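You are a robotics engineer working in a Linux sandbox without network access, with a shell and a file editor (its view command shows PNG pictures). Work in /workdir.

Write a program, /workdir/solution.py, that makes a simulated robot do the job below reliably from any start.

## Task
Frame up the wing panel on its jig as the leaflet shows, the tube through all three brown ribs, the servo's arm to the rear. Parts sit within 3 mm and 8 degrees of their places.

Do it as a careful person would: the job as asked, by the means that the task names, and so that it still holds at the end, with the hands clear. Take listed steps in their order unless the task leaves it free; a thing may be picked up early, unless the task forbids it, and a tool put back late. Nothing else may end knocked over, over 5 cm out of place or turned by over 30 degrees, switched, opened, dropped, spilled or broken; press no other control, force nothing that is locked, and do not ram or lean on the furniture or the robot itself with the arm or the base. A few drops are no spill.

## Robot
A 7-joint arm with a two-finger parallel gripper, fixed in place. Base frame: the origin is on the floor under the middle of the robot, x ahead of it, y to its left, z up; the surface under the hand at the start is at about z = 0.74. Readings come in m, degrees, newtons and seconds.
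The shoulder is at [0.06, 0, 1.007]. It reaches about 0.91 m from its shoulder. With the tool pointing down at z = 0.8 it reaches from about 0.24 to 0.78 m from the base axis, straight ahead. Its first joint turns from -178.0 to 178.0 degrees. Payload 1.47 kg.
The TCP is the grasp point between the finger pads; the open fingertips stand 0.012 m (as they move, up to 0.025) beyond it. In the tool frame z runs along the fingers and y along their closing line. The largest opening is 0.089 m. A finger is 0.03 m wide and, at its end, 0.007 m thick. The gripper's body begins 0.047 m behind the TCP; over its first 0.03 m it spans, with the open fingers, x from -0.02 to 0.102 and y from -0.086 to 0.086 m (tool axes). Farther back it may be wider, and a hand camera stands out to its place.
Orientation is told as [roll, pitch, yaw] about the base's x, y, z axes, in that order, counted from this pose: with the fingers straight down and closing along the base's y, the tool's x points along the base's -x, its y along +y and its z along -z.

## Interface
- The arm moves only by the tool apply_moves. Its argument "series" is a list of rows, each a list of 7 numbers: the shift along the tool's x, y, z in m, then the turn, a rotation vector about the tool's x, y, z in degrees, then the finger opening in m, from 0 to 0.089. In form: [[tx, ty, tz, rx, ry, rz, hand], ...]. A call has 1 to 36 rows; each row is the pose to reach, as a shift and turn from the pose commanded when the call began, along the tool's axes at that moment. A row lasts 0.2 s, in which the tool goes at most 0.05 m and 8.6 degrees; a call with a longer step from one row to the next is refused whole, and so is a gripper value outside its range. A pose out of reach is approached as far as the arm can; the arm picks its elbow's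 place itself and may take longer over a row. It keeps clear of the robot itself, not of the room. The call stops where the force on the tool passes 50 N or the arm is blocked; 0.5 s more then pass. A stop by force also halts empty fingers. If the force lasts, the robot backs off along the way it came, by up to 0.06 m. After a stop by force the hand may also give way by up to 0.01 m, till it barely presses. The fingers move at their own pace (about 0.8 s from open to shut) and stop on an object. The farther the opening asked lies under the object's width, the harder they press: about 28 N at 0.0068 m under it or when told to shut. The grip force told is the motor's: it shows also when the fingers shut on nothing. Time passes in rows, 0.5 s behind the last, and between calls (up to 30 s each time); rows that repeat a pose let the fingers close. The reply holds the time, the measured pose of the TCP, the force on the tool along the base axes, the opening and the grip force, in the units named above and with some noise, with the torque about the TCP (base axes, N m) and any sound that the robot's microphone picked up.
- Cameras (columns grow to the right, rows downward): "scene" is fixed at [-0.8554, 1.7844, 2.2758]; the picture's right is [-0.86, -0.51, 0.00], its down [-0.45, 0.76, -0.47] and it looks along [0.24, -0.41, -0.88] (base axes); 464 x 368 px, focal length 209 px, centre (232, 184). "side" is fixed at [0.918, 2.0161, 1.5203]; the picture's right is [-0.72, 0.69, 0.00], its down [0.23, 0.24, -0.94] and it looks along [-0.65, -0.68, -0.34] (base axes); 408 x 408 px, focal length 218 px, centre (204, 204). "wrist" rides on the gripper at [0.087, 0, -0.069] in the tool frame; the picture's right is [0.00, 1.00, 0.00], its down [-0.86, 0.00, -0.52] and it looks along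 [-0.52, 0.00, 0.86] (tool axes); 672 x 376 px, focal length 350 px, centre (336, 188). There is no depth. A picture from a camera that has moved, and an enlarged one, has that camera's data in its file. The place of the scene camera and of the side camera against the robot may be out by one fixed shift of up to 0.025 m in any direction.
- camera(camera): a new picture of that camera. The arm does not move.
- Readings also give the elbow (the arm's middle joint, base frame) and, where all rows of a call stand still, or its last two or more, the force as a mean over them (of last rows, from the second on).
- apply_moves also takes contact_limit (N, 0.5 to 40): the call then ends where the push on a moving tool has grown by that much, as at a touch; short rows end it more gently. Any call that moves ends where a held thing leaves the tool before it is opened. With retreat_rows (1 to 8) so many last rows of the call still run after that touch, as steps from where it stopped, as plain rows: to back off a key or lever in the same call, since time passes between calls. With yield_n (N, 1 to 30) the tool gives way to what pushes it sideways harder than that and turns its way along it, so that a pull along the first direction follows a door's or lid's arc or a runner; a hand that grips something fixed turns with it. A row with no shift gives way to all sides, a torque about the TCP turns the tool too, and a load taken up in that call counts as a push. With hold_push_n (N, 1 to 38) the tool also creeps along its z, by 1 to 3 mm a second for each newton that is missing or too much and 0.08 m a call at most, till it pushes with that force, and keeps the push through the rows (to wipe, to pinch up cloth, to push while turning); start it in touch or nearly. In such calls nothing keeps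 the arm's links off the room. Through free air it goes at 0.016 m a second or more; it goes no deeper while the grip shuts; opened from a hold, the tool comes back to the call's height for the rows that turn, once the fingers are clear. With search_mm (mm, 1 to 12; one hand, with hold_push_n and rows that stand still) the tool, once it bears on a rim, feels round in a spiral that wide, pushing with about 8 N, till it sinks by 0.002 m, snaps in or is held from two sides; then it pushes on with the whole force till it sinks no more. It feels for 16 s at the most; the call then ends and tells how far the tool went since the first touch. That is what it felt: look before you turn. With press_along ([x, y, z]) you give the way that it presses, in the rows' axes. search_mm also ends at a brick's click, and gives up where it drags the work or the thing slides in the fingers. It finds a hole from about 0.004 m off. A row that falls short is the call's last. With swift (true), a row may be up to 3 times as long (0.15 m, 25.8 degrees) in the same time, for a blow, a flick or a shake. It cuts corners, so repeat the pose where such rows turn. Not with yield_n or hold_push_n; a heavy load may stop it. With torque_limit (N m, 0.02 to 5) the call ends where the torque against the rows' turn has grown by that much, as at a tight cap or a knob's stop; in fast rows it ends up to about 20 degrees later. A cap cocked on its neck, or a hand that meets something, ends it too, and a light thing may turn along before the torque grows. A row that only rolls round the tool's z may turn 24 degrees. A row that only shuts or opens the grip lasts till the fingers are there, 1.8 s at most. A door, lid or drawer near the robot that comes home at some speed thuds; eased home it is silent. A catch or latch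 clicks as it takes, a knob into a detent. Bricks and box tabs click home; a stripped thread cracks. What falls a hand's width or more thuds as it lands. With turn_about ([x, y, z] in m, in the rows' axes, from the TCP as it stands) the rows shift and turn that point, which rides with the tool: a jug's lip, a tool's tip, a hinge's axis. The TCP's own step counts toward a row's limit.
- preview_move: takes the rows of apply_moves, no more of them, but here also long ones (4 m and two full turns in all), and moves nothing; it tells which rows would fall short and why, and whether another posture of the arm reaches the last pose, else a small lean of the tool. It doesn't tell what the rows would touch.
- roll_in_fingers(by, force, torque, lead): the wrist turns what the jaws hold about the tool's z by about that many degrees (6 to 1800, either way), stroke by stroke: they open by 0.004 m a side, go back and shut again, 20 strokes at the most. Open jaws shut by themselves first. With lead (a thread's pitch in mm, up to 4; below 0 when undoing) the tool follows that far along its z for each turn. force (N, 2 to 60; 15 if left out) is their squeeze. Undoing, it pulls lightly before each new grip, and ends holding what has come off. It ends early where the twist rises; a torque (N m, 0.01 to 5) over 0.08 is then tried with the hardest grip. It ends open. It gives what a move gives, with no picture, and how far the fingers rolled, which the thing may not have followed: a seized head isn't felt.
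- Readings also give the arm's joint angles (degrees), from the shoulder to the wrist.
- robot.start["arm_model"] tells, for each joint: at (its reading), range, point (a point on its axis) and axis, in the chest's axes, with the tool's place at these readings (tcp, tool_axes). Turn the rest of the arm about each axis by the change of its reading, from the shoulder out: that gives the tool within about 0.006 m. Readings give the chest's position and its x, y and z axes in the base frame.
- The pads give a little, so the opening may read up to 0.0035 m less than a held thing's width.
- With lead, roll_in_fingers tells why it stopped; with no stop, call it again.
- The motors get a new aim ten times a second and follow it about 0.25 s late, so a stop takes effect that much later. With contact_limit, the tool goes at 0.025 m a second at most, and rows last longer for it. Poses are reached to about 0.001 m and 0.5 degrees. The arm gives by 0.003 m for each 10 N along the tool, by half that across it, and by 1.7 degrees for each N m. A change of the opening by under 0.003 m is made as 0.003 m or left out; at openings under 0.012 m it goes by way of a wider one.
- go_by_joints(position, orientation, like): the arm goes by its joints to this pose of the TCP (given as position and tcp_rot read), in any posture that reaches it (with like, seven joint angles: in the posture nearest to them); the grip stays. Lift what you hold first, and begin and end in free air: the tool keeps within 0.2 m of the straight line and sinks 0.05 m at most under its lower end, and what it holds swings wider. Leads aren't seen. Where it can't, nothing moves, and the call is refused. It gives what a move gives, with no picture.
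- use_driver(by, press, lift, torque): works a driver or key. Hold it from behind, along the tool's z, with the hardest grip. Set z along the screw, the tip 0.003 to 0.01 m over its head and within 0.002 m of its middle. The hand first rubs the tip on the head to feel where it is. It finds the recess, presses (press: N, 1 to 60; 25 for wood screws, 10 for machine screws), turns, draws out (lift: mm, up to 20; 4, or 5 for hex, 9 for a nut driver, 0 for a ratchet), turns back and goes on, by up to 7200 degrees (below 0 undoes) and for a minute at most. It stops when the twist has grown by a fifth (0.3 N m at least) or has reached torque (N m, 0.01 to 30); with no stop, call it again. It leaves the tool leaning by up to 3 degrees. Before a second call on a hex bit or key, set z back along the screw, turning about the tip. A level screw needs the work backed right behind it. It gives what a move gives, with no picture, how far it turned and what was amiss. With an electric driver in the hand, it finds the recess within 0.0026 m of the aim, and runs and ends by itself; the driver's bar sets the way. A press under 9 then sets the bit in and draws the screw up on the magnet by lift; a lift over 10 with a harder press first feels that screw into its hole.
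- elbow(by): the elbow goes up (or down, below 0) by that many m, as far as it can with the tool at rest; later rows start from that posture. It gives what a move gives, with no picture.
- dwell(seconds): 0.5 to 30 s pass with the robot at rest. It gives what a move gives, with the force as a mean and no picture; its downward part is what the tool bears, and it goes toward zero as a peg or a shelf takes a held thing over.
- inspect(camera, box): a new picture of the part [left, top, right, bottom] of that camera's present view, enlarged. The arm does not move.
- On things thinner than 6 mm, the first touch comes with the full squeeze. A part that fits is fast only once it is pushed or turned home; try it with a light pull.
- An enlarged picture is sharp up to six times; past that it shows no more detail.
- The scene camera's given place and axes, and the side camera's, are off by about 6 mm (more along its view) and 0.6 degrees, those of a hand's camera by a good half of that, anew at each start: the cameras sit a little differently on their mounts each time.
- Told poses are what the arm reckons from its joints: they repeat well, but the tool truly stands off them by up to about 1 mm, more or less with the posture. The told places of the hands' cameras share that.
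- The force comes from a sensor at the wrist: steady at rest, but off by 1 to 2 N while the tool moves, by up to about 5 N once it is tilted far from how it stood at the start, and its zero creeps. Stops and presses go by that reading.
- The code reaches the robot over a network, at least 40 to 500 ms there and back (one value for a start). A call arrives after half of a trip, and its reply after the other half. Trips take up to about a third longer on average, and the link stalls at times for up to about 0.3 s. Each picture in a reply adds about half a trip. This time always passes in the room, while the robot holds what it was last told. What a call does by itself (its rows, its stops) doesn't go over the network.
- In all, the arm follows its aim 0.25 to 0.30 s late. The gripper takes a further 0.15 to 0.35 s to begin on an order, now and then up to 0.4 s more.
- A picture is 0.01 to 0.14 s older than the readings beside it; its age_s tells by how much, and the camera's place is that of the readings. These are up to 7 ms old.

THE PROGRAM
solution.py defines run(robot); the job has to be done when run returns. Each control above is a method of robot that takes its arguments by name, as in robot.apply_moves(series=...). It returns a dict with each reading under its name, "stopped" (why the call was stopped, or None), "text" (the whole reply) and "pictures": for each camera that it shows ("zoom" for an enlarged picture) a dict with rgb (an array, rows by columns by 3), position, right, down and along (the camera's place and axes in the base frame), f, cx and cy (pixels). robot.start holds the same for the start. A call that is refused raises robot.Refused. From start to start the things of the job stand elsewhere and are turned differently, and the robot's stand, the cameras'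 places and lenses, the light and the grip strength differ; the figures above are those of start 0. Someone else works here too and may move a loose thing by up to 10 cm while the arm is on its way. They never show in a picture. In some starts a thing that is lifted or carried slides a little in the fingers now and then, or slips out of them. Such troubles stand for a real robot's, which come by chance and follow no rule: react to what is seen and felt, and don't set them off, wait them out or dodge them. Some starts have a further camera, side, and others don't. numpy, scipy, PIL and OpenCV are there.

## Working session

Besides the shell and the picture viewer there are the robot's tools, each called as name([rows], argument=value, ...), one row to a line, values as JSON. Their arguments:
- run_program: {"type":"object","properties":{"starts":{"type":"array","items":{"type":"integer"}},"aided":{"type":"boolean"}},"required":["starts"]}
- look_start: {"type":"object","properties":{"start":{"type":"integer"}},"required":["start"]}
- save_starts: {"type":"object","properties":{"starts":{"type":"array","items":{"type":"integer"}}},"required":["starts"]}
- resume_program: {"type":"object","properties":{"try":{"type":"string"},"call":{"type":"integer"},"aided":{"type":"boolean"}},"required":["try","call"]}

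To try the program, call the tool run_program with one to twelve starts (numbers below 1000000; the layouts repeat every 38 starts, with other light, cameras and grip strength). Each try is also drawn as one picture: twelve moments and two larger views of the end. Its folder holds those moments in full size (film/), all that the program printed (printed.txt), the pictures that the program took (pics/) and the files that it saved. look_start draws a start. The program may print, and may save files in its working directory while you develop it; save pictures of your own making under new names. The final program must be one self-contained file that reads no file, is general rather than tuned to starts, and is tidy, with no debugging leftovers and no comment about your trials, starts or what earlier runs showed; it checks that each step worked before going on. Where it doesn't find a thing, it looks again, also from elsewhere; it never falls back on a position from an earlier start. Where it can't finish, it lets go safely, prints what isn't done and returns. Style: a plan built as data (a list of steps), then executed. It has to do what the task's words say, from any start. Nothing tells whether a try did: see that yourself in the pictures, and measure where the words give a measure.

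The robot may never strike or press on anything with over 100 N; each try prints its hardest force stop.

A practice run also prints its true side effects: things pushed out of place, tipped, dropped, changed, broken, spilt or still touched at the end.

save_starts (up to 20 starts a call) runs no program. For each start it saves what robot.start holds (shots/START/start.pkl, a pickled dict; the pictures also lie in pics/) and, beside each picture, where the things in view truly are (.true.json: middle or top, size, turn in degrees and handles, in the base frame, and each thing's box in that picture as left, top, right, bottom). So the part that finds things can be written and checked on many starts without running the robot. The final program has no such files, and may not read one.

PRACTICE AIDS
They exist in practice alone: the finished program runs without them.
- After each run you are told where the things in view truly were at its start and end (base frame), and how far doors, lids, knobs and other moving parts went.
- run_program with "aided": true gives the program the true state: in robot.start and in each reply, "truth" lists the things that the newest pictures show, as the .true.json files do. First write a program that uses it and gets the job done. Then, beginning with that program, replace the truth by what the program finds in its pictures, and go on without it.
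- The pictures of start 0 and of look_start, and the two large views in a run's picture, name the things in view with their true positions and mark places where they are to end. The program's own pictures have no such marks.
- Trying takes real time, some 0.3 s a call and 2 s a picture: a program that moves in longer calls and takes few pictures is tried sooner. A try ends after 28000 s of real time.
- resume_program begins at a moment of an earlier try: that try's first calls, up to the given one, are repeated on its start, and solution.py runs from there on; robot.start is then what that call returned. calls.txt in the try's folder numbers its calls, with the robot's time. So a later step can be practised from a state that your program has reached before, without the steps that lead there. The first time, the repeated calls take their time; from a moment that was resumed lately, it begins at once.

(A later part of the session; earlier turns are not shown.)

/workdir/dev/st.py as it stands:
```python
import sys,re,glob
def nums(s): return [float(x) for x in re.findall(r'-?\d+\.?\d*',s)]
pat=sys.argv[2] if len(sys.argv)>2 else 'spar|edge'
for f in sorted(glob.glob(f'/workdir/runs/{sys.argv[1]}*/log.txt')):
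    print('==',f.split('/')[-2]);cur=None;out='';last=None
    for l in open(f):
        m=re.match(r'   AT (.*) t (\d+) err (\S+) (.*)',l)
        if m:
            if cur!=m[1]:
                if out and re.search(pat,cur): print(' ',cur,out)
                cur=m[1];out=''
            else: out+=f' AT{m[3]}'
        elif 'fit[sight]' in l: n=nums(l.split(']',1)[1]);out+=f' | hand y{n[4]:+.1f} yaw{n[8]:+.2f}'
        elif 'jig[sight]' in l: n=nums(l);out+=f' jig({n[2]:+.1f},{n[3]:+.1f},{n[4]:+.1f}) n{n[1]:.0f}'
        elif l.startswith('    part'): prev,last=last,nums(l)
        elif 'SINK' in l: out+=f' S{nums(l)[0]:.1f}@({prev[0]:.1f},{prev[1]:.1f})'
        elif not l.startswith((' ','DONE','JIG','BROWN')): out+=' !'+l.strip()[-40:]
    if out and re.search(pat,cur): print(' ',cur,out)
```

run_program(starts=[41,55,8,9,92,78,95,99,105,108,94,111])

```text
start 41: the program ran to its end; ended at 259 s after 161 calls; force stops 0; side effects: none; picture: runs/026_start41/film.png
truly, at the start (base frame, m): tall slotted spar middle [0.65, -0.266, 0.757], turned 0.0 degrees; low slotted spar middle [0.65, -0.3, 0.755], turned 0.0 degrees; root rib middle [0.561, 0.298, 0.761], turned -90.0 degrees; root rib middle [0.726, 0.261, 0.761], turned -90.0 degrees; root rib middle [0.561, 0.187, 0.761], turned -90.0 degrees; wing rib middle [0.561, 0.335, 0.761], turned -90.0 degrees; wing rib middle [0.561, 0.261, 0.761], turned -90.0 degrees; wing rib middle [0.561, 0.224, 0.761], turned -90.0 degrees; wing rib middle [0.726, 0.335, 0.761], turned -90.0 degrees; wing rib middle [0.726, 0.298, 0.761], turned -90.0 degrees; wing rib middle [0.726, 0.224, 0.761], turned -90.0 degrees; carbon joiner tube middle [0.52, 0.07, 0.761], turned -90.0 degrees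; servo mount middle [0.473, -0.114, 0.759], turned -92.0 degrees; carbon top spar middle [0.65, -0.334, 0.762], turned 0.0 degrees; leading edge strip middle [0.65, -0.368, 0.766], turned 0.0 degrees; trailing edge strip middle [0.65, -0.414, 0.763], turned 0.0 degrees
truly, at the end (base frame, m): tall slotted spar middle [0.659, -0.146, 0.768], turned -47.0 degrees; low slotted spar middle [0.65, -0.3, 0.755], turned 0.0 degrees; root rib middle [0.561, 0.298, 0.761], turned -90.0 degrees; wing rib middle [0.561, 0.335, 0.761], turned -90.0 degrees; wing rib middle [0.561, 0.224, 0.761], turned -90.0 degrees; wing rib middle [0.726, 0.335, 0.761], turned -90.0 degrees; wing rib middle [0.726, 0.224, 0.761], turned -90.0 degrees; servo mount middle [0.473, -0.114, 0.759], turned -92.0 degrees; wing servo middle [0.498, -0.223, 0.764], turned -103.0 degrees; carbon top spar middle [0.65, -0.334, 0.762], turned 0.0 degrees; leading edge strip middle [0.65, -0.368, 0.766], turned 0.0 degrees; trailing edge strip middle [0.65, -0.414, 0.763], turned 0.0 degrees; wing jig middle [0.67, -0.04, 0.759], turned -90.0 degrees; green kit board middle [0.65, -0.04, 0.751], turned -90.0 degrees; wing panel leaflet middle [0.968, 0.08, 0.873], turned -93.0 degrees
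tall spar: it is not between the fingers
tall spar: it has fallen over
tall spar: it has fallen over
tall spar: it has fallen over
tall spar: it has fallen over
Could not put in the tall spar: it does not sit in its place.
Not done: put in the tall spar; put in the low spar; put in the pale rib at -160 mm; put in the pale rib at -120 mm; put in the pale rib at -80 mm; put in the pale rib at -40 mm; put in the pale rib at 0 mm; put in the pale rib at 40 mm; put in the brown rib at 80 mm; put in the brown rib at 120 mm; put in the brown rib at 160 mm; put in the tube; put in the servo mount; put in the servo; put in the trailing edge; put in the leading edge; put in the top spar; clear the hand

start 55: the program ran to its end; ended at 1275 s after 828 calls; force stops 0; side effects: none; picture: runs/026_start55/film.png
truly, at the start (base frame, m): tall slotted spar middle [0.65, -0.316, 0.757], turned 0.0 degrees; low slotted spar middle [0.65, -0.35, 0.755], turned 0.0 degrees; root rib middle [0.561, 0.248, 0.761], turned -90.0 degrees; root rib middle [0.726, 0.211, 0.761], turned -90.0 degrees; root rib middle [0.561, 0.137, 0.761], turned -90.0 degrees; wing rib middle [0.561, 0.285, 0.761], turned -90.0 degrees; wing rib middle [0.561, 0.211, 0.761], turned -90.0 degrees; wing rib middle [0.561, 0.174, 0.761], turned -90.0 degrees; wing rib middle [0.726, 0.285, 0.761], turned -90.0 degrees; wing rib middle [0.726, 0.248, 0.761], turned -90.0 degrees; wing rib middle [0.726, 0.174, 0.761], turned -90.0 degrees; carbon joiner tube middle [0.52, 0.02, 0.761], turned -90.0 degrees; servo mount middle [0.512, -0.186, 0.759], turned 37.0 degrees; wing servo middle [0.537, -0.257, 0.764], turned 74.0 degrees; carbon top spar middle [0.65, -0.384, 0.762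], turned 0.0 degrees; leading edge strip middle [0.65, -0.418, 0.766], turned 0.0 degrees
truly, at the end (base frame, m): tall slotted spar middle [0.633, -0.09, 0.769], turned -90.0 degrees; low slotted spar middle [0.703, -0.09, 0.767], turned -90.0 degrees; root rib middle [0.665, 0.07, 0.773], turned -90.0 degrees; root rib middle [0.665, 0.03, 0.773], turned -90.0 degrees; root rib middle [0.665, -0.01, 0.773], turned -90.0 degrees; wing rib middle [0.665, -0.05, 0.773], turned -90.0 degrees; wing rib middle [0.665, -0.17, 0.773], turned -90.0 degrees; wing rib middle [0.665, -0.21, 0.773], turned -90.0 degrees; wing rib middle [0.665, -0.09, 0.773], turned -90.0 degrees; wing rib middle [0.665, -0.13, 0.773], turned -90.0 degrees; wing rib middle [0.665, -0.25, 0.773], turned -90.0 degrees; carbon top spar middle [0.633, -0.088, 0.783], turned -90.0 degrees; leading edge strip middle [0.598, -0.09, 0.768], turned -90.0 degrees; trailing edge strip middle [0.741, -0.09, 0.765], turned -90.0 degrees; green kit board middle [0.65, -0.09, 0.751], turned -90.0 degrees; wing jig middle [0.67, -0.09, 0.759], turned -90.0 degrees
The wing panel is framed up.

start 8: the program ran to its end; ended at 2218 s after 1750 calls; force stops 0; side effects: none; picture: runs/026_start8/film.png
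truly, at the start (base frame, m): tall slotted spar middle [0.6, -0.316, 0.757], turned 0.0 degrees; low slotted spar middle [0.6, -0.35, 0.755], turned 0.0 degrees; root rib middle [0.511, 0.248, 0.761], turned -90.0 degrees; root rib middle [0.676, 0.211, 0.761], turned -90.0 degrees; root rib middle [0.511, 0.137, 0.761], turned -90.0 degrees; wing rib middle [0.511, 0.285, 0.761], turned -90.0 degrees; wing rib middle [0.511, 0.211, 0.761], turned -90.0 degrees; wing rib middle [0.511, 0.174, 0.761], turned -90.0 degrees; wing rib middle [0.676, 0.285, 0.761], turned -90.0 degrees; wing rib middle [0.676, 0.248, 0.761], turned -90.0 degrees; wing rib middle [0.676, 0.174, 0.761], turned -90.0 degrees; carbon joiner tube middle [0.47, 0.02, 0.761], turned -90.0 degrees; servo mount middle [0.456, -0.159, 0.759], turned -139.0 degrees; wing servo middle [0.461, -0.247, 0.764], turned 46.0 degrees; carbon top spar middle [0.6, -0.384, 0.762], turned 0.0 degrees; leading edge strip middle [0.6, -0.418, 0.766], turned 0.0 degrees
truly, at the end (base frame, m): tall slotted spar middle [0.575, -0.089, 0.769], turned -87.0 degrees; low slotted spar middle [0.659, -0.088, 0.767], turned -92.0 degrees; root rib middle [0.51, 0.249, 0.761], turned -90.0 degrees; root rib middle [0.675, 0.212, 0.761], turned -90.0 degrees; wing rib middle [0.51, 0.286, 0.761], turned -90.0 degrees; wing rib middle [0.604, -0.168, 0.781], turned -90.0 degrees; wing rib middle [0.613, -0.209, 0.777], turned -90.0 degrees; wing rib middle [0.675, 0.286, 0.761], turned -90.0 degrees; wing rib middle [0.675, 0.249, 0.761], turned -90.0 degrees; wing rib middle [0.616, -0.248, 0.773], turned -90.0 degrees; carbon joiner tube middle [0.469, 0.021, 0.761], turned -90.0 degrees; servo mount middle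 [0.456, -0.159, 0.759], turned -139.0 degrees; wing servo middle [0.46, -0.246, 0.764], turned 46.0 degrees; carbon top spar middle [0.6, -0.383, 0.762], turned 0.0 degrees; leading edge strip middle [0.6, -0.417, 0.766], turned 0.0 degrees; trailing edge strip middle [0.6, -0.463, 0.763], turned 0.0 degrees
pale rib at -120 mm: it does not go into its place
pale rib at -120 mm: it does not go into its place
pale rib at -80 mm: it does not go into its place
Could not put in the pale rib at -80 mm: it does not sit in its place.
Not done: put in the pale rib at -80 mm; put in the pale rib at -40 mm; put in the pale rib at 0 mm; put in the pale rib at 40 mm; put in the brown rib at 80 mm; put in the brown rib at 120 mm; put in the brown rib at 160 mm; put in the tube; put in the servo mount; put in the servo; put in the trailing edge; put in the leading edge; put in the top spar; clear the hand

start 9: the program ran to its end; ended at 1055 s after 823 calls; force stops 0; side effects: none; picture: runs/026_start9/film.png
truly, at the start (base frame, m): tall slotted spar middle [0.55, -0.216, 0.757], turned 0.0 degrees; low slotted spar middle [0.55, -0.25, 0.755], turned 0.0 degrees; root rib middle [0.461, 0.237, 0.761], turned -90.0 degrees; wing rib middle [0.461, 0.385, 0.761], turned -90.0 degrees; wing rib middle [0.461, 0.311, 0.761], turned -90.0 degrees; carbon joiner tube middle [0.42, 0.12, 0.761], turned -90.0 degrees; servo mount middle [0.382, 0.037, 0.759], turned 2.0 degrees; carbon top spar middle [0.55, -0.284, 0.762], turned 0.0 degrees; leading edge strip middle [0.55, -0.318, 0.766], turned 0.0 degrees; trailing edge strip middle [0.55, -0.364, 0.763], turned 0.0 degrees; wing jig middle [0.57, 0.01, 0.759], turned -90.0 degrees; green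 kit board middle [0.55, 0.01, 0.751], turned -90.0 degrees
truly, at the end (base frame, m): tall slotted spar middle [0.535, 0.01, 0.769], turned -90.0 degrees; low slotted spar middle [0.605, 0.01, 0.767], turned -90.0 degrees; root rib middle [0.567, 0.17, 0.773], turned -90.0 degrees; root rib middle [0.567, 0.13, 0.773], turned -90.0 degrees; root rib middle [0.567, 0.09, 0.773], turned -90.0 degrees; wing rib middle [0.567, 0.05, 0.773], turned -90.0 degrees; wing rib middle [0.567, -0.07, 0.773], turned -90.0 degrees; wing rib middle [0.567, -0.11, 0.773], turned -90.0 degrees; wing rib middle [0.567, 0.01, 0.773], turned -90.0 degrees; wing rib middle [0.567, -0.03, 0.773], turned -90.0 degrees; wing rib middle [0.566, -0.15, 0.773], turned -90.0 degrees; carbon top spar middle [0.535, 0.011, 0.783], turned -90.0 degrees; leading edge strip middle [0.499, 0.011, 0.768], turned -90.0 degrees; trailing edge strip middle [0.642, 0.01, 0.765], turned -90.0 degrees; green kit board middle [0.55, 0.01, 0.751], turned -90.0 degrees; wing jig middle [0.57, 0.01, 0.759], turned -90.0 degrees
The wing panel is framed up.

start 92: the program ran to its end; ended at 976 s after 740 calls; force stops 0; side effects: none; picture: runs/026_start92/film.png
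truly, at the start (base frame, m): tall slotted spar middle [0.307, -0.542, 0.757], turned -45.0 degrees; root rib middle [0.643, -0.08, 0.761], turned -135.0 degrees; root rib middle [0.733, -0.222, 0.761], turned -135.0 degrees; root rib middle [0.564, -0.158, 0.761], turned -135.0 degrees; wing rib middle [0.669, -0.053, 0.761], turned -135.0 degrees; wing rib middle [0.617, -0.106, 0.761], turned -135.0 degrees; wing rib middle [0.59, -0.132, 0.761], turned -135.0 degrees; wing rib middle [0.786, -0.17, 0.761], turned -135.0 degrees; wing rib middle [0.76, -0.196, 0.761], turned -135.0 degrees; wing rib middle [0.707, -0.249, 0.761], turned -135.0 degrees; carbon joiner tube middle [0.453, -0.212, 0.761], turned -135.0 degrees; carbon top spar middle [0.259, -0.59, 0.762], turned -45.0 degrees; leading edge strip middle [0.235, -0.614, 0.766], turned -45.0 degrees; trailing edge strip middle [0.202, -0.646, 0.763], turned -45.0 degrees; green kit board middle [0.467, -0.382, 0.751], turned -135.0 degrees; wing jig middle [0.481, -0.396, 0.759], turned -135.0 degrees
truly, at the end (base frame, m): tall slotted spar middle [0.455, -0.371, 0.769], turned -135.0 degrees; root rib middle [0.591, -0.28, 0.773], turned -135.0 degrees; root rib middle [0.562, -0.308, 0.773], turned -135.0 degrees; root rib middle [0.534, -0.337, 0.773], turned -135.0 degrees; wing rib middle [0.506, -0.365, 0.773], turned -135.0 degrees; wing rib middle [0.422, -0.45, 0.773], turned -135.0 degrees; wing rib middle [0.393, -0.479, 0.773], turned -135.0 degrees; wing rib middle [0.478, -0.394, 0.773], turned -135.0 degrees; wing rib middle [0.45, -0.422, 0.773], turned -135.0 degrees; wing rib middle [0.365, -0.507, 0.773], turned -135.0 degrees; carbon top spar middle [0.455, -0.371, 0.783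], turned -135.0 degrees; leading edge strip middle [0.43, -0.346, 0.768], turned -135.0 degrees; trailing edge strip middle [0.531, -0.447, 0.765], turned -135.0 degrees; green kit board middle [0.467, -0.382, 0.751], turned -135.0 degrees; wing jig middle [0.481, -0.396, 0.759], turned -135.0 degrees
The wing panel is framed up.

start 78: the program ran to its end; ended at 1075 s after 744 calls; force stops 0; side effects: none; picture: runs/026_start78/film.png
truly, at the start (base frame, m): tall slotted spar middle [0.65, -0.316, 0.757], turned 0.0 degrees; low slotted spar middle [0.65, -0.35, 0.755], turned 0.0 degrees; root rib middle [0.561, 0.248, 0.761], turned -90.0 degrees; root rib middle [0.726, 0.211, 0.761], turned -90.0 degrees; root rib middle [0.561, 0.137, 0.761], turned -90.0 degrees; wing rib middle [0.561, 0.285, 0.761], turned -90.0 degrees; wing rib middle [0.561, 0.211, 0.761], turned -90.0 degrees; wing rib middle [0.561, 0.174, 0.761], turned -90.0 degrees; wing rib middle [0.726, 0.285, 0.761], turned -90.0 degrees; wing rib middle [0.726, 0.248, 0.761], turned -90.0 degrees; wing rib middle [0.726, 0.174, 0.761], turned -90.0 degrees; carbon joiner tube middle [0.52, 0.02, 0.761], turned -90.0 degrees; servo mount middle [0.476, -0.151, 0.759], turned -78.0 degrees; wing servo middle [0.499, -0.238, 0.764], turned 28.0 degrees; carbon top spar middle [0.65, -0.384, 0.762], turned 0.0 degrees; leading edge strip middle [0.65, -0.418, 0.766], turned 0.0 degrees
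truly, at the end (base frame, m): tall slotted spar middle [0.635, -0.091, 0.769], turned -90.0 degrees; low slotted spar middle [0.705, -0.091, 0.767], turned -90.0 degrees; root rib middle [0.667, 0.069, 0.773], turned -90.0 degrees; root rib middle [0.667, 0.029, 0.773], turned -90.0 degrees; root rib middle [0.667, -0.011, 0.773], turned -90.0 degrees; wing rib middle [0.667, -0.051, 0.773], turned -90.0 degrees; wing rib middle [0.667, -0.171, 0.773], turned -90.0 degrees; wing rib middle [0.667, -0.211, 0.773], turned -90.0 degrees; wing rib middle [0.667, -0.091, 0.773], turned -90.0 degrees; wing rib middle [0.667, -0.131, 0.773], turned -90.0 degrees; wing rib middle [0.667, -0.251, 0.773], turned -90.0 degrees; carbon top spar middle [0.635, -0.091, 0.783], turned -90.0 degrees; leading edge strip middle [0.599, -0.091, 0.768], turned -90.0 degrees; trailing edge strip middle [0.742, -0.091, 0.765], turned -90.0 degrees; green kit board middle [0.65, -0.09, 0.751], turned -90.0 degrees; wing jig middle [0.67, -0.091, 0.759], turned -90.0 degrees
The wing panel is framed up.

start 95: the program ran to its end; ended at 1058 s after 781 calls; force stops 0; side effects: none; picture: runs/026_start95/film.png
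truly, at the start (base frame, m): tall slotted spar middle [0.65, -0.266, 0.757], turned 0.0 degrees; low slotted spar middle [0.65, -0.3, 0.755], turned 0.0 degrees; root rib middle [0.561, 0.298, 0.761], turned -90.0 degrees; root rib middle [0.726, 0.261, 0.761], turned -90.0 degrees; root rib middle [0.561, 0.187, 0.761], turned -90.0 degrees; wing rib middle [0.561, 0.335, 0.761], turned -90.0 degrees; wing rib middle [0.561, 0.261, 0.761], turned -90.0 degrees; wing rib middle [0.561, 0.224, 0.761], turned -90.0 degrees; wing rib middle [0.726, 0.335, 0.761], turned -90.0 degrees; wing rib middle [0.726, 0.298, 0.761], turned -90.0 degrees; wing rib middle [0.726, 0.224, 0.761], turned -90.0 degrees; carbon joiner tube middle [0.52, 0.07, 0.761], turned -90.0 degrees; servo mount middle [0.479, -0.022, 0.759], turned 8.0 degrees; wing servo middle [0.518, -0.223, 0.764], turned -46.0 degrees; carbon top spar middle [0.65, -0.334, 0.762], turned 0.0 degrees; leading edge strip middle [0.65, -0.368, 0.766], turned 0.0 degrees
truly, at the end (base frame, m): tall slotted spar middle [0.633, -0.04, 0.769], turned -90.0 degrees; low slotted spar middle [0.703, -0.04, 0.767], turned -90.0 degrees; root rib middle [0.665, 0.12, 0.773], turned -90.0 degrees; root rib middle [0.665, 0.08, 0.773], turned -90.0 degrees; root rib middle [0.665, 0.04, 0.773], turned -90.0 degrees; wing rib middle [0.665, 0.0, 0.773], turned -90.0 degrees; wing rib middle [0.665, -0.12, 0.773], turned -90.0 degrees; wing rib middle [0.665, -0.16, 0.773], turned -90.0 degrees; wing rib middle [0.665, -0.04, 0.773], turned -90.0 degrees; wing rib middle [0.665, -0.08, 0.773], turned -90.0 degrees; wing rib middle [0.665, -0.2, 0.773], turned -90.0 degrees; servo mount middle [0.667, -0.1, 0.771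], turned -90.0 degrees; wing servo middle [0.669, -0.099, 0.779], turned -90.0 degrees; carbon top spar middle [0.633, -0.04, 0.783], turned -90.0 degrees; leading edge strip middle [0.598, -0.04, 0.768], turned -90.0 degrees; trailing edge strip middle [0.741, -0.04, 0.765], turned -90.0 degrees
trailing edge: it is not between the fingers
The wing panel is framed up.

start 99: the program ran to its end; ended at 568 s after 378 calls; force stops 0; side effects: none; picture: runs/026_start99/film.png
truly, at the start (base frame, m): tall slotted spar middle [0.65, -0.316, 0.757], turned 0.0 degrees; low slotted spar middle [0.65, -0.35, 0.755], turned 0.0 degrees; root rib middle [0.726, 0.211, 0.761], turned -90.0 degrees; root rib middle [0.561, 0.137, 0.761], turned -90.0 degrees; wing rib middle [0.726, 0.174, 0.761], turned -90.0 degrees; carbon joiner tube middle [0.52, 0.02, 0.761], turned -90.0 degrees; servo mount middle [0.478, -0.127, 0.759], turned -80.0 degrees; wing servo middle [0.534, -0.228, 0.764], turned 135.0 degrees; carbon top spar middle [0.65, -0.384, 0.762], turned 0.0 degrees; leading edge strip middle [0.65, -0.418, 0.766], turned 0.0 degrees; trailing edge strip middle [0.65, -0.464, 0.763], turned 0.0 degrees; green kit board middle [0.65, -0.09, 0.751], turned -90.0 degrees
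truly, at the end (base frame, m): tall slotted spar middle [0.633, -0.09, 0.769], turned -90.0 degrees; root rib middle [0.561, 0.248, 0.761], turned -90.0 degrees; root rib middle [0.727, 0.211, 0.761], turned -90.0 degrees; root rib middle [0.561, 0.137, 0.761], turned -90.0 degrees; wing rib middle [0.714, 0.223, 0.761], turned -90.0 degrees; leading edge strip middle [0.65, -0.418, 0.766], turned 0.0 degrees; trailing edge strip middle [0.65, -0.464, 0.763], turned 0.0 degrees; field tray middle [0.645, 0.58, 0.755], turned 0.0 degrees; sunscreen middle [0.515, 0.535, 0.781], turned -100.0 degrees; wing jig middle [0.669, -0.09, 0.759], turned -90.0 degrees; green kit board middle [0.65, -0.09, 0.751], turned -90.0 degrees; wing panel leaflet middle [0.964, -0.047, 0.873], turned -94.0 degrees; stopwatch middle [0.514, 0.616, 0.748], turned -75.0 degrees
pale rib at 0 mm: it is not between the fingers
pale rib at 0 mm: the fingers met something on the way down
pale rib at 0 mm: the fingers met something on the way down
pale rib at 0 mm: the fingers met something on the way down
pale rib at 0 mm: the fingers met something on the way down
Could not put in the pale rib at 0 mm: it does not sit in its place.
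Not done: put in the pale rib at 0 mm; put in the pale rib at 40 mm; put in the brown rib at 80 mm; put in the brown rib at 120 mm; put in the brown rib at 160 mm; put in the tube; put in the servo mount; put in the servo; put in the trailing edge; put in the leading edge; put in the top spar; clear the hand

start 105: the program ran to its end; ended at 894 s after 668 calls; force stops 0; side effects: none; picture: runs/026_start105/film.png
truly, at the start (base frame, m): tall slotted spar middle [0.65, -0.366, 0.757], turned 0.0 degrees; low slotted spar middle [0.65, -0.4, 0.755], turned 0.0 degrees; root rib middle [0.561, 0.198, 0.761], turned -90.0 degrees; root rib middle [0.726, 0.161, 0.761], turned -90.0 degrees; root rib middle [0.561, 0.087, 0.761], turned -90.0 degrees; wing rib middle [0.561, 0.235, 0.761], turned -90.0 degrees; wing rib middle [0.561, 0.161, 0.761], turned -90.0 degrees; wing rib middle [0.561, 0.124, 0.761], turned -90.0 degrees; wing rib middle [0.726, 0.235, 0.761], turned -90.0 degrees; wing rib middle [0.726, 0.198, 0.761], turned -90.0 degrees; wing rib middle [0.726, 0.124, 0.761], turned -90.0 degrees; carbon joiner tube middle [0.52, -0.03, 0.761], turned -90.0 degrees; servo mount middle [0.515, -0.179, 0.759], turned 0.0 degrees; carbon top spar middle [0.65, -0.434, 0.762], turned 0.0 degrees; leading edge strip middle [0.65, -0.468, 0.766], turned 0.0 degrees; trailing edge strip middle [0.65, -0.514, 0.763], turned 0.0 degrees
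truly, at the end (base frame, m): tall slotted spar middle [0.634, -0.141, 0.773], turned -90.0 degrees; low slotted spar middle [0.704, -0.14, 0.771], turned -90.0 degrees; root rib middle [0.665, 0.02, 0.773], turned -89.0 degrees; root rib middle [0.666, -0.02, 0.774], turned -89.0 degrees; root rib middle [0.666, -0.06, 0.775], turned -89.0 degrees; wing rib middle [0.666, -0.1, 0.776], turned -89.0 degrees; wing rib middle [0.666, -0.22, 0.781], turned -90.0 degrees; wing rib middle [0.666, -0.26, 0.781], turned -90.0 degrees; wing rib middle [0.666, -0.14, 0.779], turned -89.0 degrees; wing rib middle [0.666, -0.18, 0.78], turned -90.0 degrees; wing rib middle [0.666, -0.3, 0.782], turned -90.0 degrees; servo mount middle [0.667, -0.2, 0.771], turned -90.0 degrees; carbon top spar middle [0.651, -0.438, 0.758], turned 14.0 degrees; leading edge strip middle [0.697, -0.534, 0.758], turned 52.0 degrees; trailing edge strip middle [0.741, -0.139, 0.765], turned -90.0 degrees; wing jig middle [0.67, -0.139, 0.759], turned -90.0 degrees
leading edge: the arm did not get through (out of reach)
leading edge: the arm did not get through (out of reach)
Could not put in the leading edge: the arm did not get through (out of reach).
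Not done: put in the leading edge; put in the top spar; clear the hand

start 108: the program ran to its end; ended at 1076 s after 788 calls; force stops 0; side effects: none; picture: runs/026_start108/film.png
truly, at the start (base frame, m): tall slotted spar middle [0.65, -0.366, 0.757], turned 0.0 degrees; low slotted spar middle [0.65, -0.4, 0.755], turned 0.0 degrees; root rib middle [0.561, 0.198, 0.761], turned -90.0 degrees; root rib middle [0.726, 0.161, 0.761], turned -90.0 degrees; root rib middle [0.561, 0.087, 0.761], turned -90.0 degrees; wing rib middle [0.561, 0.235, 0.761], turned -90.0 degrees; wing rib middle [0.561, 0.161, 0.761], turned -90.0 degrees; wing rib middle [0.561, 0.124, 0.761], turned -90.0 degrees; wing rib middle [0.726, 0.235, 0.761], turned -90.0 degrees; wing rib middle [0.726, 0.198, 0.761], turned -90.0 degrees; wing rib middle [0.726, 0.124, 0.761], turned -90.0 degrees; carbon joiner tube middle [0.52, -0.03, 0.761], turned -90.0 degrees; servo mount middle [0.513, -0.143, 0.759], turned 91.0 degrees; wing servo middle [0.484, -0.331, 0.764], turned -147.0 degrees; carbon top spar middle [0.65, -0.434, 0.762], turned 0.0 degrees; leading edge strip middle [0.65, -0.468, 0.766], turned 0.0 degrees
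truly, at the end (base frame, m): tall slotted spar middle [0.637, -0.146, 0.774], turned -89.0 degrees; low slotted spar middle [0.706, -0.141, 0.772], turned -89.0 degrees; root rib middle [0.667, 0.017, 0.773], turned -86.0 degrees; root rib middle [0.667, -0.023, 0.774], turned -86.0 degrees; root rib middle [0.667, -0.063, 0.778], turned -86.0 degrees; wing rib middle [0.667, -0.104, 0.779], turned -86.0 degrees; wing rib middle [0.669, -0.223, 0.781], turned -86.0 degrees; wing rib middle [0.67, -0.263, 0.781], turned -86.0 degrees; wing rib middle [0.668, -0.143, 0.779], turned -86.0 degrees; wing rib middle [0.668, -0.183, 0.78], turned -86.0 degrees; wing rib middle [0.671, -0.3, 0.787], turned -92.0 degrees; carbon joiner tube middle [0.657, -0.002, 0.773], turned -90.0 degrees; carbon top spar middle [0.65, -0.428, 0.758], turned 8.0 degrees; leading edge strip middle [0.716, -0.551, 0.76], turned 61.0 degrees; trailing edge strip middle [0.742, -0.139, 0.765], turned -90.0 degrees; wing jig middle [0.671, -0.14, 0.759], turned -90.0 degrees
leading edge: the arm did not get through (out of reach)
leading edge: the arm did not get through (out of reach)
leading edge: the arm did not get through (out of reach)
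leading edge: the arm did not get through (out of reach)
leading edge: the arm did not get through (out of reach)
Could not put in the leading edge: the arm did not get through (out of reach).
Not done: put in the leading edge; put in the top spar; clear the hand

start 94: the program ran to its end; ended at 1307 s after 827 calls; force stops 0; side effects: none; picture: runs/026_start94/film.png
truly, at the start (base frame, m): tall slotted spar middle [0.65, -0.316, 0.757], turned 0.0 degrees; low slotted spar middle [0.65, -0.35, 0.755], turned 0.0 degrees; root rib middle [0.561, 0.248, 0.761], turned -90.0 degrees; root rib middle [0.726, 0.211, 0.761], turned -90.0 degrees; root rib middle [0.561, 0.137, 0.761], turned -90.0 degrees; wing rib middle [0.561, 0.285, 0.761], turned -90.0 degrees; wing rib middle [0.561, 0.211, 0.761], turned -90.0 degrees; wing rib middle [0.561, 0.174, 0.761], turned -90.0 degrees; wing rib middle [0.726, 0.285, 0.761], turned -90.0 degrees; wing rib middle [0.726, 0.248, 0.761], turned -90.0 degrees; wing rib middle [0.726, 0.174, 0.761], turned -90.0 degrees; carbon joiner tube middle [0.52, 0.02, 0.761], turned -90.0 degrees; servo mount middle [0.467, -0.142, 0.759], turned 155.0 degrees; wing servo middle [0.508, -0.272, 0.764], turned -128.0 degrees; carbon top spar middle [0.65, -0.384, 0.762], turned 0.0 degrees; leading edge strip middle [0.65, -0.418, 0.766], turned 0.0 degrees
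truly, at the end (base frame, m): tall slotted spar middle [0.634, -0.09, 0.769], turned -90.0 degrees; low slotted spar middle [0.704, -0.09, 0.767], turned -90.0 degrees; root rib middle [0.665, 0.07, 0.773], turned -90.0 degrees; root rib middle [0.665, 0.03, 0.773], turned -90.0 degrees; root rib middle [0.665, -0.01, 0.773], turned -90.0 degrees; wing rib middle [0.666, -0.05, 0.773], turned -90.0 degrees; wing rib middle [0.666, -0.17, 0.773], turned -90.0 degrees; wing rib middle [0.666, -0.21, 0.773], turned -90.0 degrees; wing rib middle [0.666, -0.09, 0.773], turned -90.0 degrees; wing rib middle [0.666, -0.13, 0.773], turned -90.0 degrees; wing rib middle [0.666, -0.25, 0.773], turned -90.0 degrees; carbon joiner tube middle [0.655, 0.05, 0.772], turned -90.0 degrees; servo mount middle [0.67, -0.149, 0.771], turned -89.0 degrees; carbon top spar middle [0.633, -0.09, 0.783], turned -90.0 degrees; leading edge strip middle [0.598, -0.09, 0.768], turned -90.0 degrees; trailing edge strip middle [0.741, -0.091, 0.765], turned -90.0 degrees
The wing panel is framed up.

start 111: the program ran to its end; ended at 1499 s after 1111 calls; force stops 0; side effects: none; picture: runs/026_start111/film.png
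truly, at the start (base frame, m): tall slotted spar middle [0.6, -0.216, 0.757], turned 0.0 degrees; low slotted spar middle [0.6, -0.25, 0.755], turned 0.0 degrees; root rib middle [0.511, 0.348, 0.761], turned -90.0 degrees; root rib middle [0.676, 0.311, 0.761], turned -90.0 degrees; root rib middle [0.511, 0.237, 0.761], turned -90.0 degrees; wing rib middle [0.511, 0.385, 0.761], turned -90.0 degrees; wing rib middle [0.511, 0.311, 0.761], turned -90.0 degrees; wing rib middle [0.511, 0.274, 0.761], turned -90.0 degrees; wing rib middle [0.676, 0.385, 0.761], turned -90.0 degrees; wing rib middle [0.676, 0.348, 0.761], turned -90.0 degrees; wing rib middle [0.676, 0.274, 0.761], turned -90.0 degrees; carbon joiner tube middle [0.47, 0.12, 0.761], turned -90.0 degrees; servo mount middle [0.413, 0.013, 0.757], turned -158.0 degrees; wing servo middle [0.425, 0.096, 0.764], turned -20.0 degrees; carbon top spar middle [0.6, -0.284, 0.762], turned 0.0 degrees; leading edge strip middle [0.6, -0.318, 0.766], turned 0.0 degrees
truly, at the end (base frame, m): root rib middle [0.617, 0.171, 0.773], turned -90.0 degrees; root rib middle [0.617, 0.131, 0.773], turned -90.0 degrees; root rib middle [0.616, 0.091, 0.773], turned -90.0 degrees; wing rib middle [0.616, 0.051, 0.773], turned -90.0 degrees; wing rib middle [0.616, -0.069, 0.773], turned -90.0 degrees; wing rib middle [0.616, -0.109, 0.773], turned -90.0 degrees; wing rib middle [0.616, 0.011, 0.773], turned -90.0 degrees; wing rib middle [0.616, -0.029, 0.773], turned -90.0 degrees; wing rib middle [0.616, -0.149, 0.773], turned -90.0 degrees; leading edge strip middle [0.548, 0.012, 0.768], turned -90.0 degrees; green kit board middle [0.6, 0.011, 0.751], turned -90.0 degrees; wing jig middle [0.62, 0.011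, 0.759], turned -90.0 degrees; teal mailer front wall middle [0.727, 0.01, 0.596], turned to 0.0 degrees (shut 90.0, open 0.0)
truly, parts that move: teal mailer front wall turns from 90 (shut) to 0 (open) degrees: 0 at the start, 0 to 0 on the way, 0 at the end
low spar: it is not between the fingers
brown rib at 80 mm: it does not go into its place
The wing panel is framed up.
```

```bash
cd /workdir; for s in 105 108; do echo == $s; grep -n "DONE" runs/026_start$s/log.txt | tail -3; awk '/DONE servo t/{f=1} f' runs/026_start$s/log.txt | cut -c1-180 | head -70; done
```

```text
== 105
326:DONE servo mount t 728 real 1341
363:DONE servo t 793 real 1450
399:DONE trailing edge t 867 real 1658
DONE servo t 793 real 1450
   fit[measure] n118 0.99 255 [ 0.36  0.04  0.4  -0.   -0.34  0.04] 
   AT trailing edge t 803 err 384.3 [ -19.85 -373.33   -1.33   -0.     -0.33    0.01] 
   GRASP [-20.    0.   -1.2] yaw 0 (21, 37)
   fit[take] n119 1.00 127 [ 0.    0.07  0.    0.    0.   -0.04] 
    tips c [ -42.48 -374.3     8.93] F [-0.35 -0.17 -0.21  0.02 -0.05  0.02] w 37.2 
    tips c [ -40.3  -373.38    2.92] F [-0.25  0.03 -0.21 -0.01 -0.06  0.  ] w 37.2 
   fit[sight] n120 0.54 37 [-0.    0.68  0.    0.   -0.   -0.11] 
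   jig[sight] 0.97 87 [-0.06 -0.24 -0.08  0.01 -0.    0.04]
    part c [71.33 -0.16 13.67] F [ 0.14 -0.16  0.71  0.12  0.01 -0.02] w 25.5 
    part c [70.91 -0.39 12.12] F [ 0.23 -0.03  0.5   0.06  0.01 -0.01] w 25.5 
    part   [71.12 -0.44 10.17] F [-0.04  0.01  0.15  0.01  0.   -0.02] w 25.5 
    part   [71.42 -0.49  9.93] F [-0.52  0.12  2.31  0.    0.02 -0.02] w 25.5 
    part   [71.69 -0.59  9.83] F [-0.91  0.58  4.82  0.04  0.02 -0.05] w 25.5 
    part   [71.6  -0.49  9.93] F [-0.62 -0.24  5.94  0.02  0.03 -0.03] w 25.5 
    part   [71.8  -0.44  9.88] F [-1.1  -0.08  7.11  0.02  0.07 -0.08] w 25.5 
    part   [72.18 -0.44  9.78] F [-0.88  0.18  8.21 -0.01  0.03 -0.13] w 25.5 
    part   [71.76 -0.39  9.83] F [ 1.65 -0.17  3.22 -0.03 -0.04 -0.07] w 25.5 
   SINK 9.6
    part   [71.76 -0.39  9.83] F [ 0.46  0.87  4.36 -0.05 -0.02 -0.09] w 25.5 
    part   [71.87 -1.19  9.63] F [ 0.65  1.74  4.44 -0.02 -0.04 -0.09] w 25.5 
    part   [71.87 -1.49  9.73] F [ 0.93  1.86  4.32  0.   -0.01 -0.09] w 25.5 
    part   [72.32 -3.04  9.48] F [ 0.47  1.82  4.41  0.03  0.02 -0.09] w 25.5 
    part   [72.28 -3.14  9.48] F [ 1.66  1.09  5.26  0.06 -0.02 -0.07] w 25.5 
    part   [71.89 -3.19  9.53] F [ 2.82  0.04  5.04  0.06 -0.03 -0.1 ] w 25.5 
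    part   [71.48 -3.09  9.73] F [ 2.92 -1.14  4.93  0.04 -0.01 -0.1 ] w 25.5 
    part   [71.33 -2.54  9.58] F [ 2.65 -2.11  5.06  0.04 -0.02 -0.09] w 25.5 
    part   [71.16  0.21  7.33] F [ 2.25 -1.18  2.63  0.02 -0.02 -0.1 ] w 25.5 
    part   [71.26  0.26  7.18] F [ 1.05 -0.63  4.82 -0.03  0.01 -0.1 ] w 25.5 
    part   [71.36  0.36  6.18] F [ 0.64 -0.56  5.71 -0.02  0.   -0.11] w 25.5 
    part   [70.87 -0.04  2.08] F [ 2.22 -0.73  1.59 -0.04 -0.1  -0.11] w 25.5 
    part   [70.81 -0.04  2.08] F [-1.88  0.17  5.08 -0.04 -0.01 -0.11] w 25.5 
    part   [70.87 -0.04  2.08] F [ 2.5  -0.09  1.71 -0.05 -0.08 -0.14] w 25.5 
   SINK 1.9
   fit[measure] n124 0.96 210 [-1.61 -0.3   0.44 -0.   -0.03  0.01] 
   AT trailing edge t 867 err 1.1 [ 71.37   0.7    0.8   -0.01  -0.1  -90.09] [-0.7   0.07  0.8  -0.01 -0.1  -0.09]
DONE trailing edge t 867 real 1658
   fit[measure] n128 0.00 0 [ 0. -0.  0. -0.  0.  0.] 
   fit[search] 0.43 140 [ 108.17 -299.02  -11.35  -23.61   -3.96   51.64]
   fit[search] 0.53 171 [  98.69 -293.75    2.69   87.95   -3.72   51.61]
   fit[search] 0.57 174 [ 102.41 -288.97    3.35   88.03   -3.86   51.63]
leading edge: the arm did not get through (out of reach)
leading edge: the arm did not get through (out of reach)
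Could not put in the leading edge: the arm did not get through (out of reach).
Not done: put in the leading edge; put in the top spar; clear the hand
== 108
386:DONE servo mount t 883 real 1730
415:DONE servo t 959 real 1869
457:DONE trailing edge t 1043 real 2063
DONE servo t 959 real 1869
   fit[measure] n138 0.98 234 [ 0.44  0.19 -0.37 -0.    0.04  0.09] 
   AT trailing edge t 968 err 384.8 [ -20.87 -373.57   -1.83   -0.01    0.04    0.03] 
   GRASP [-20.    0.   -1.2] yaw 0 (22, 37)
   fit[take] n139 1.00 127 [ 0.   -0.04 -0.01 -0.01 -0.   -0.07] 
    tips c [ -42.27 -373.82    8.95] F [-0.11 -0.07 -0.24 -0.03 -0.06 -0.04] w 37.3 
    tips c [ -40.16 -374.21    2.75] F [-0.11  0.13  0.06 -0.04 -0.04 -0.05] w 37.3 
   fit[sight] n140 0.57 41 [-0.   -0.58  0.    0.   -0.    0.85] 
   jig[sight] 0.99 109 [ 0.69 -0.41 -0.04  0.    0.02 -0.  ]
    part c [72.16 -0.74 13.76] F [-0.74 -0.21  0.14  0.02  0.02  0.09] w 26.0 
    part c [72.03  0.1  12.51] F [-0.39 -0.34  0.41  0.04  0.02  0.03] w 26.0 
    part   [71.9 -0.1 10.3] F [ 0.04  0.31  0.15 -0.01 -0.03  0.02] w 26.0 
    part   [71.74 -0.99  8.6 ] F [-0.41  0.83  0.73  0.   -0.02  0.  ] w 26.0 
    part   [71.6  -0.79  7.9 ] F [-1.44 -0.13  2.5   0.03 -0.02  0.03] w 26.0 
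    part   [71.66 -0.84  7.66] F [-2.92  0.72  4.71 -0.04  0.01  0.1 ] w 26.0 
    part   [71.51 -0.89  5.61] F [-1.93  0.61  3.58 -0.03  0.03  0.04] w 26.0 
    part   [71.57 -0.99  5.61] F [-2.58  0.72  4.89 -0.02  0.05  0.02] w 26.0 
    part   [71.45 -0.99  5.5 ] F [-1.1  -0.2   6.52 -0.02 -0.01  0.06] w 26.0 
    part   [71.51 -0.89  5.5 ] F [-2.1   0.92  8.   -0.02 -0.02  0.02] w 26.0 
    part   [71.61 -0.89  5.4 ] F [-2.55  0.16  9.34 -0.01  0.    0.04] w 26.0 
    part   [71.45 -0.79  5.5 ] F [ 0.99 -0.52  3.83 -0.05 -0.04  0.03] w 26.0 
   SINK 5.4
    part   [71.45 -0.74  5.45] F [ 0.38  1.28  3.95 -0.05 -0.03 -0.03] w 26.0 
    part   [71.45 -0.89  5.4 ] F [-0.07  2.31  4.16 -0.01 -0.01 -0.05] w 26.0 
    part   [71.6  -1.29  5.4 ] F [-1.43  3.37  5.71  0.02 -0.01 -0.03] w 26.0 
    part   [71.6  -1.35  5.35] F [-1.56  3.44  5.74  0.04  0.   -0.01] w 26.0 
    part   [71.41 -2.35  5.45] F [-3.4   4.12  5.02  0.03  0.05  0.02] w 26.0 
    part   [71.39 -2.55  5.45] F [-1.16  3.13  4.3   0.03 -0.02  0.04] w 26.0 
    part   [71.36 -2.55  5.45] F [-3.12  1.44  4.76  0.06  0.04  0.08] w 26.0 
    part   [71.43 -2.59  5.5 ] F [-3.72  0.69  5.93  0.03  0.04  0.09] w 26.0 
    part   [71.43 -2.54  5.55] F [-2.33 -0.48  4.41  0.01  0.03  0.1 ] w 26.0 
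    part   [71.37 -2.49  5.6 ] F [-1.89 -1.42  4.23 -0.01  0.02  0.09] w 26.0 
    part   [71.27 -2.24  5.66] F [-2.29 -2.18  5.49 -0.04  0.01  0.11] w 26.0 
    part   [71.48 -1.73  5.56] F [-1.93 -2.96  5.38 -0.05  0.01  0.08] w 26.0 
    part   [71.05  1.47  1.86] F [-0.8  -2.29  0.27 -0.04  0.   -0.05] w 26.0 
    part   [71.15  1.42  1.51] F [-2.81 -1.93  2.89 -0.04  0.06 -0.05] w 26.0 
    part   [71.06  1.52  1.51] F [-1.65 -1.07  4.23 -0.06  0.07 -0.07] w 26.0 
    part   [71.06  1.52  1.51] F [-2.47 -0.86  5.72 -0.05  0.1  -0.1 ] w 26.0 
    part   [71.06  1.52  1.51] F [-0.76 -1.22  2.89 -0.08  0.06 -0.09] w 26.0 
   SINK 1.5
   fit[measure] n144 0.90 210 [-1.31  0.23  0.13 -0.   -0.01  0.  ] 
   AT trailing edge t 1043 err 1.0 [ 71.61   0.76   0.62  -0.07  -0.06 -90.06] [-0.76  0.31  0.62 -0.07 -0.06 -0.06]
DONE trailing edge t 1043 real 2063
   fit[measure] n148 0.00 0 [ 0.  0.  0.  0. -0.  0.] 
   fit[search] 0.47 79 [ 127.88 -262.49   -2.55   49.48   -1.76   60.51]
   fit[search] 0.62 97 [ 132.71 -256.36   -3.99   33.59   -3.34   60.74]
   fit[search] 0.46 85 [ 124.3  -268.72   -1.82   48.6    -2.18   60.57]
leading edge: the arm did not get through (out of reach)
leading edge: the arm did not get through (out of reach)
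leading edge: the arm did not get through (out of reach)
leading edge: the arm did not get through (out of reach)
leading edge: the arm did not get through (out of reach)
Could not put in the leading edge: the arm did not get through (out of reach).
Not done: put in the leading edge; put in the top spar; clear the hand
```

View /workdir/runs/026_start105/film.png

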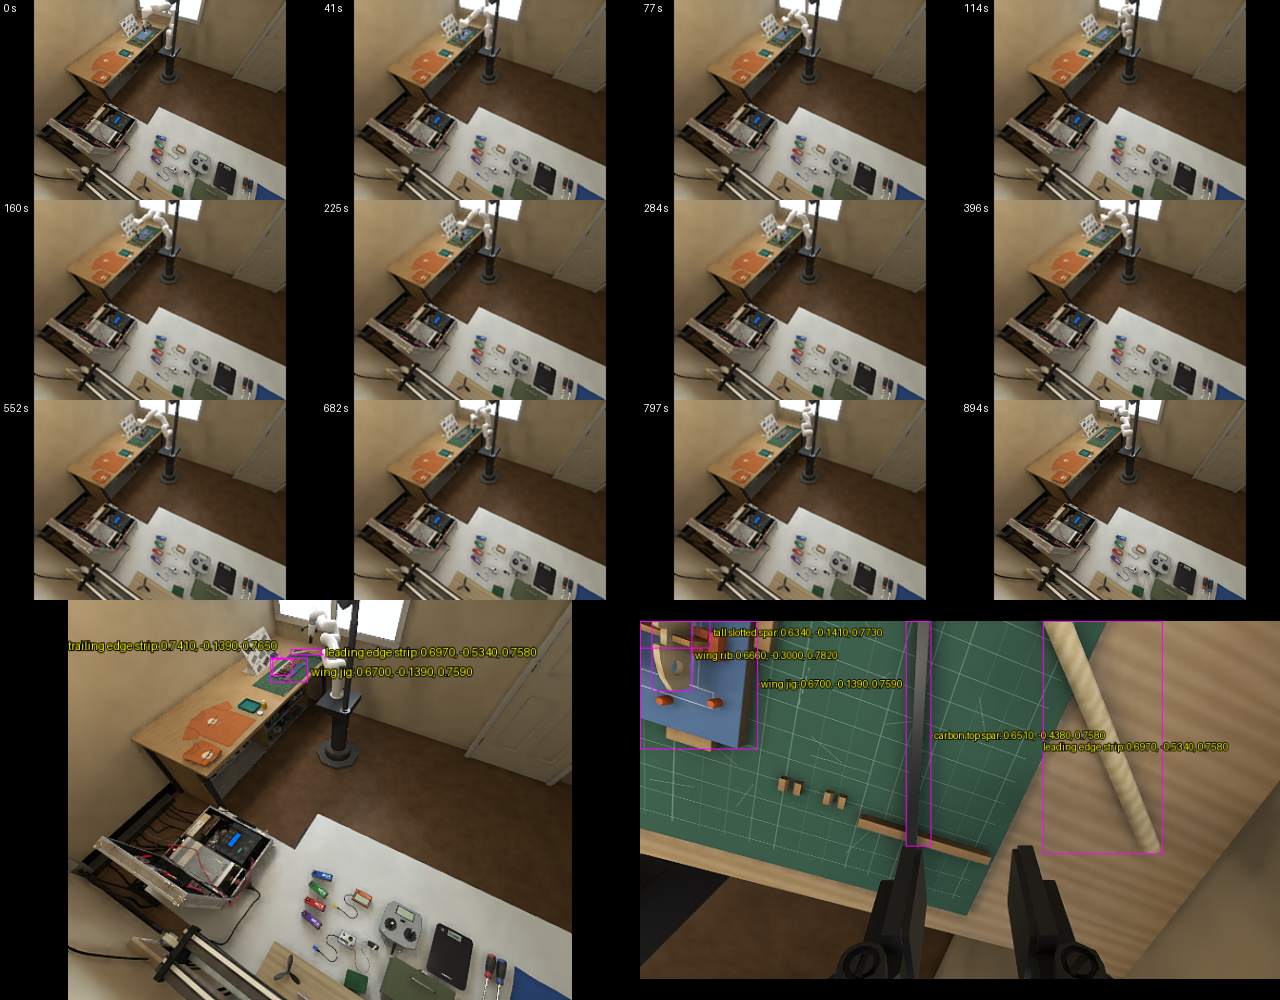

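```bash
cd /workdir; python3 dev/st.py 026_start8 '.*' | cut -c1-900; grep -v "part  \|part c" runs/026_start8/log.txt | cut -c1-160 | head -50
```

```text
== 026_start8
  tall spar  | hand y-0.9 yaw-0.20 jig(-0.1,+0.1,-0.3) n394 S9.3@(-35.8,0.4) S7.9@(-37.6,-0.1) S6.6@(-37.1,1.4) S5.0@(-37.9,1.5) S3.8@(-38.5,1.3) S2.4@(-38.8,1.0) AT0.3
  low spar  | hand y-0.9 yaw-0.11 jig(-1.8,+0.2,-0.2) n352 S4.9@(31.2,-0.0) S0.7@(31.0,2.1) AT1.2
  pale rib at -160 mm  | hand y-0.8 yaw+0.14 jig(-1.7,+0.1,-0.3) n327 S4.5@(-5.0,-159.9) S3.1@(-3.3,-159.8) AT1.2
  pale rib at -120 mm  | hand y-0.8 yaw+0.15 jig(-0.9,+0.1,-0.5) n339 S5.6@(-4.0,-119.9) S3.7@(-3.4,-120.2) S2.4@(-2.4,-120.3) AT5.1 | hand y-0.4 yaw-1.20 jig(+1.4,-0.5,-0.1) n14 S13.3@(-2.8,-121.3) S6.6@(-4.7,-118.1) !t -120 mm: it does not go into its place S9.6@(-4.5,-121.0) AT5.4 | hand y-0.7 yaw-0.32 jig(+1.7,-0.4,+0.6) n23 S12.4@(-1.8,-121.3) !t -120 mm: it does not go into its place S8.5@(-3.0,-120.3) AT7.4 | hand y-0.8 yaw+0.02 jig(-0.7,-1.3,+3.9) n274 S2.2@(-4.5,-121.0) AT0.9
  pale rib at -80 mm  | hand y-0.3 yaw-0.28 jig(-0.7,-1.2,+3.0) n270 S6.2@(-4.0,-80.2) !at -80 mm: it does not go into its place S-3.6@(-109.5,302.9) AT397.3 | hand y-0.5 yaw-0.19 jig(-1.4,-1.6,+2.7) n255 S11.2@(-5.9,-81.8) S10.4@(-5.5,-81.2) S5.3@(-5.7,-78.4) S4.1@(-5.5,-77.9) S2.8@(-4.9,-78.4) S1.6@(-5.5,-77.4) AT4.2 | hand y-0.0 yaw+0.00 jig(-1.5,+0.9,-0.4) n405 S3.2@(-5.1,-77.7) AT3.3 | hand y+0.0 yaw-0.00 jig(-0.8,+0.6,-0.3) n333 S13.6@(-3.3,-79.0) S8.1@(-6.6,-78.5) S2.2@(-7.0,-77.9) AT7.0 | hand y+0.0 yaw+0.00 jig(-0.8,+0.5,-0.3) n332 S8.8@(-3.1,-78.8) S4.0@(-4.5,-77.7) AT8.4 !at -80 mm: it does not sit in its place. !dge; put in the top spar; clear the hand
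JIG [620.16 -92.23 761.84  -0.02  -0.09  -0.07] [ 2.81 -1.65 -6.73  0.11  0.02 -0.14] [0.96 1.   1.04]
BROWN [array([-109.,  227.]), array([ 56., 301.]), array([-109.,  338.])]
   fit[measure] n16 0.95 703 [-0.09  0.14  0.81  0.06 -0.15  0.04] 
   AT tall spar t 52 err 226.6 [ -20.26 -225.78  -11.24    0.14   -0.09   -0.02] 
   GRASP [-20.   0.   3.] yaw 0 (0, 14)
   fit[take] n17 1.00 258 [ 0.    0.11  0.   -0.01  0.   -0.02] 
    tips c [ -39.59 -226.09   -2.84] F [-0.2  -0.1   0.    0.02 -0.02  0.  ] w 14.0 
    tips c [ -40.7  -225.49   -8.24] F [-0.1  -0.1   0.2   0.02 -0.02  0.  ] w 14.0 
   fit[sight] n18 0.95 163 [-0.   -0.92 -0.    0.    0.   -0.2 ] 
   jig[sight] 0.98 394 [-0.12  0.15 -0.27 -0.01 -0.01  0.01]
   SINK 9.3
   SINK 7.9
   SINK 6.6
   SINK 5.0
   SINK 3.8
   SINK 2.4
   fit[measure] n22 0.93 399 [-0.04 -1.48 -0.33  0.54  0.34  0.13] 
   AT tall spar t 581 err 0.3 [-36.13   0.07  -0.27   0.49   0.27 -90.02] [-0.07 -0.13 -0.27  0.49  0.27 -0.03]
DONE tall spar t 581 real 1503
   fit[measure] n26 0.95 520 [-1.18  0.61  0.06  0.29  0.13  0.1 ] 
   AT low spar t 590 err 265.9 [ -19.68 -260.15  -10.96    0.07    0.18    0.  ] 
   GRASP [-20.   0.   3.] yaw 0 (0, 14)
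   fit[take] n27 0.98 475 [ 0.   -0.29  0.02 -0.07  0.01 -0.03] 
    tips c [ -40.68 -260.26   -4.56] F [ 0.59 -0.3  -0.49 -0.01 -0.03  0.06] w 14.8 
    tips c [ -41.49 -259.56   -9.16] F [ 0.39 -0.1  -0.59 -0.03 -0.06  0.06] w 14.8 
   fit[sight] n28 1.00 214 [ 0.   -0.92  0.   -0.   -0.   -0.11] 
   jig[sight] 0.93 352 [-1.77  0.17 -0.19  0.   -0.    0.02]
   SINK 4.9
   SINK 0.7
   fit[measure] n32 0.95 407 [ 0.02  0.06  1.56  1.42 -0.26  0.03] 
   AT low spar t 656 err 1.2 [ 34.1   -0.28   1.2    1.35  -0.18 -90.04] [ 0.28  0.1   1.2   1.35 -0.18 -0.04]
DONE low spar t 656 real 1659
   fit[measure] n34 0.91 147 [-1.72  0.74  0.45 -0.13 -0.14  0.05] 
   AT pale rib at -160 mm t 662 err 428.6 [ 56.29 264.1  -11.49  -0.17  -0.11   0.01] 
   GRASP [-8.  0.  8.] yaw 0 (0, 14)
   fit[take] n35 0.87 97 [ 0.21  0.03 -0.01 -0.02 -0.01  0.03] 
    tips c [ 45.73 264.52   1.91] F [-0.03 -0.05  0.18  0.    0.   -0.01] w 14.8 
    tips c [ 46.58 265.04  -4.39] F [-0.03 -0.25  0.08  0.04 -0.01 -0.01] w 14.8 
   fit[sight] n36 0.94 49 [ 0.   -0.85 -0.    0.    0.    0.14] 
   jig[sight] 1.00 327 [-1.68  0.14 -0.28  0.08 -0.05 -0.02]
   SINK 4.5
   SINK 3.1
   fit[measure] n38 0.95 126 [-1.4  -0.36 -1.78  0.31 -0.42 -0.39] 
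   AT pale rib at -160 mm t 870 err 1.2 [  -3.97 -158.92    0.6     0.1    -0.31   -0.63] [ 0.03  1.08  0.6   0.1  -0.31 -0.63]
DONE pale rib at -160 mm t 870 real 2366
   fit[measure] n40 0.93 149 [-1.64  0.33  0.7  -0.11 -0.25  0.07] 
   AT pale rib at -120 mm t 875 err 399.0 [-108.49  264.87  -10.59   -0.11   -0.23   -0.17] 
   GRASP [-8.  0.  8.] yaw 0 (0, 14)
   fit[take] n41 0.91 96 [ 0.78  0.27 -0.01 -0.02 -0.01  0.08] 
    tips c [-118.38  264.47    2.15] F [ 0.3   0.11  0.23 -0.02  0.04  0.01] w 14.8 
```

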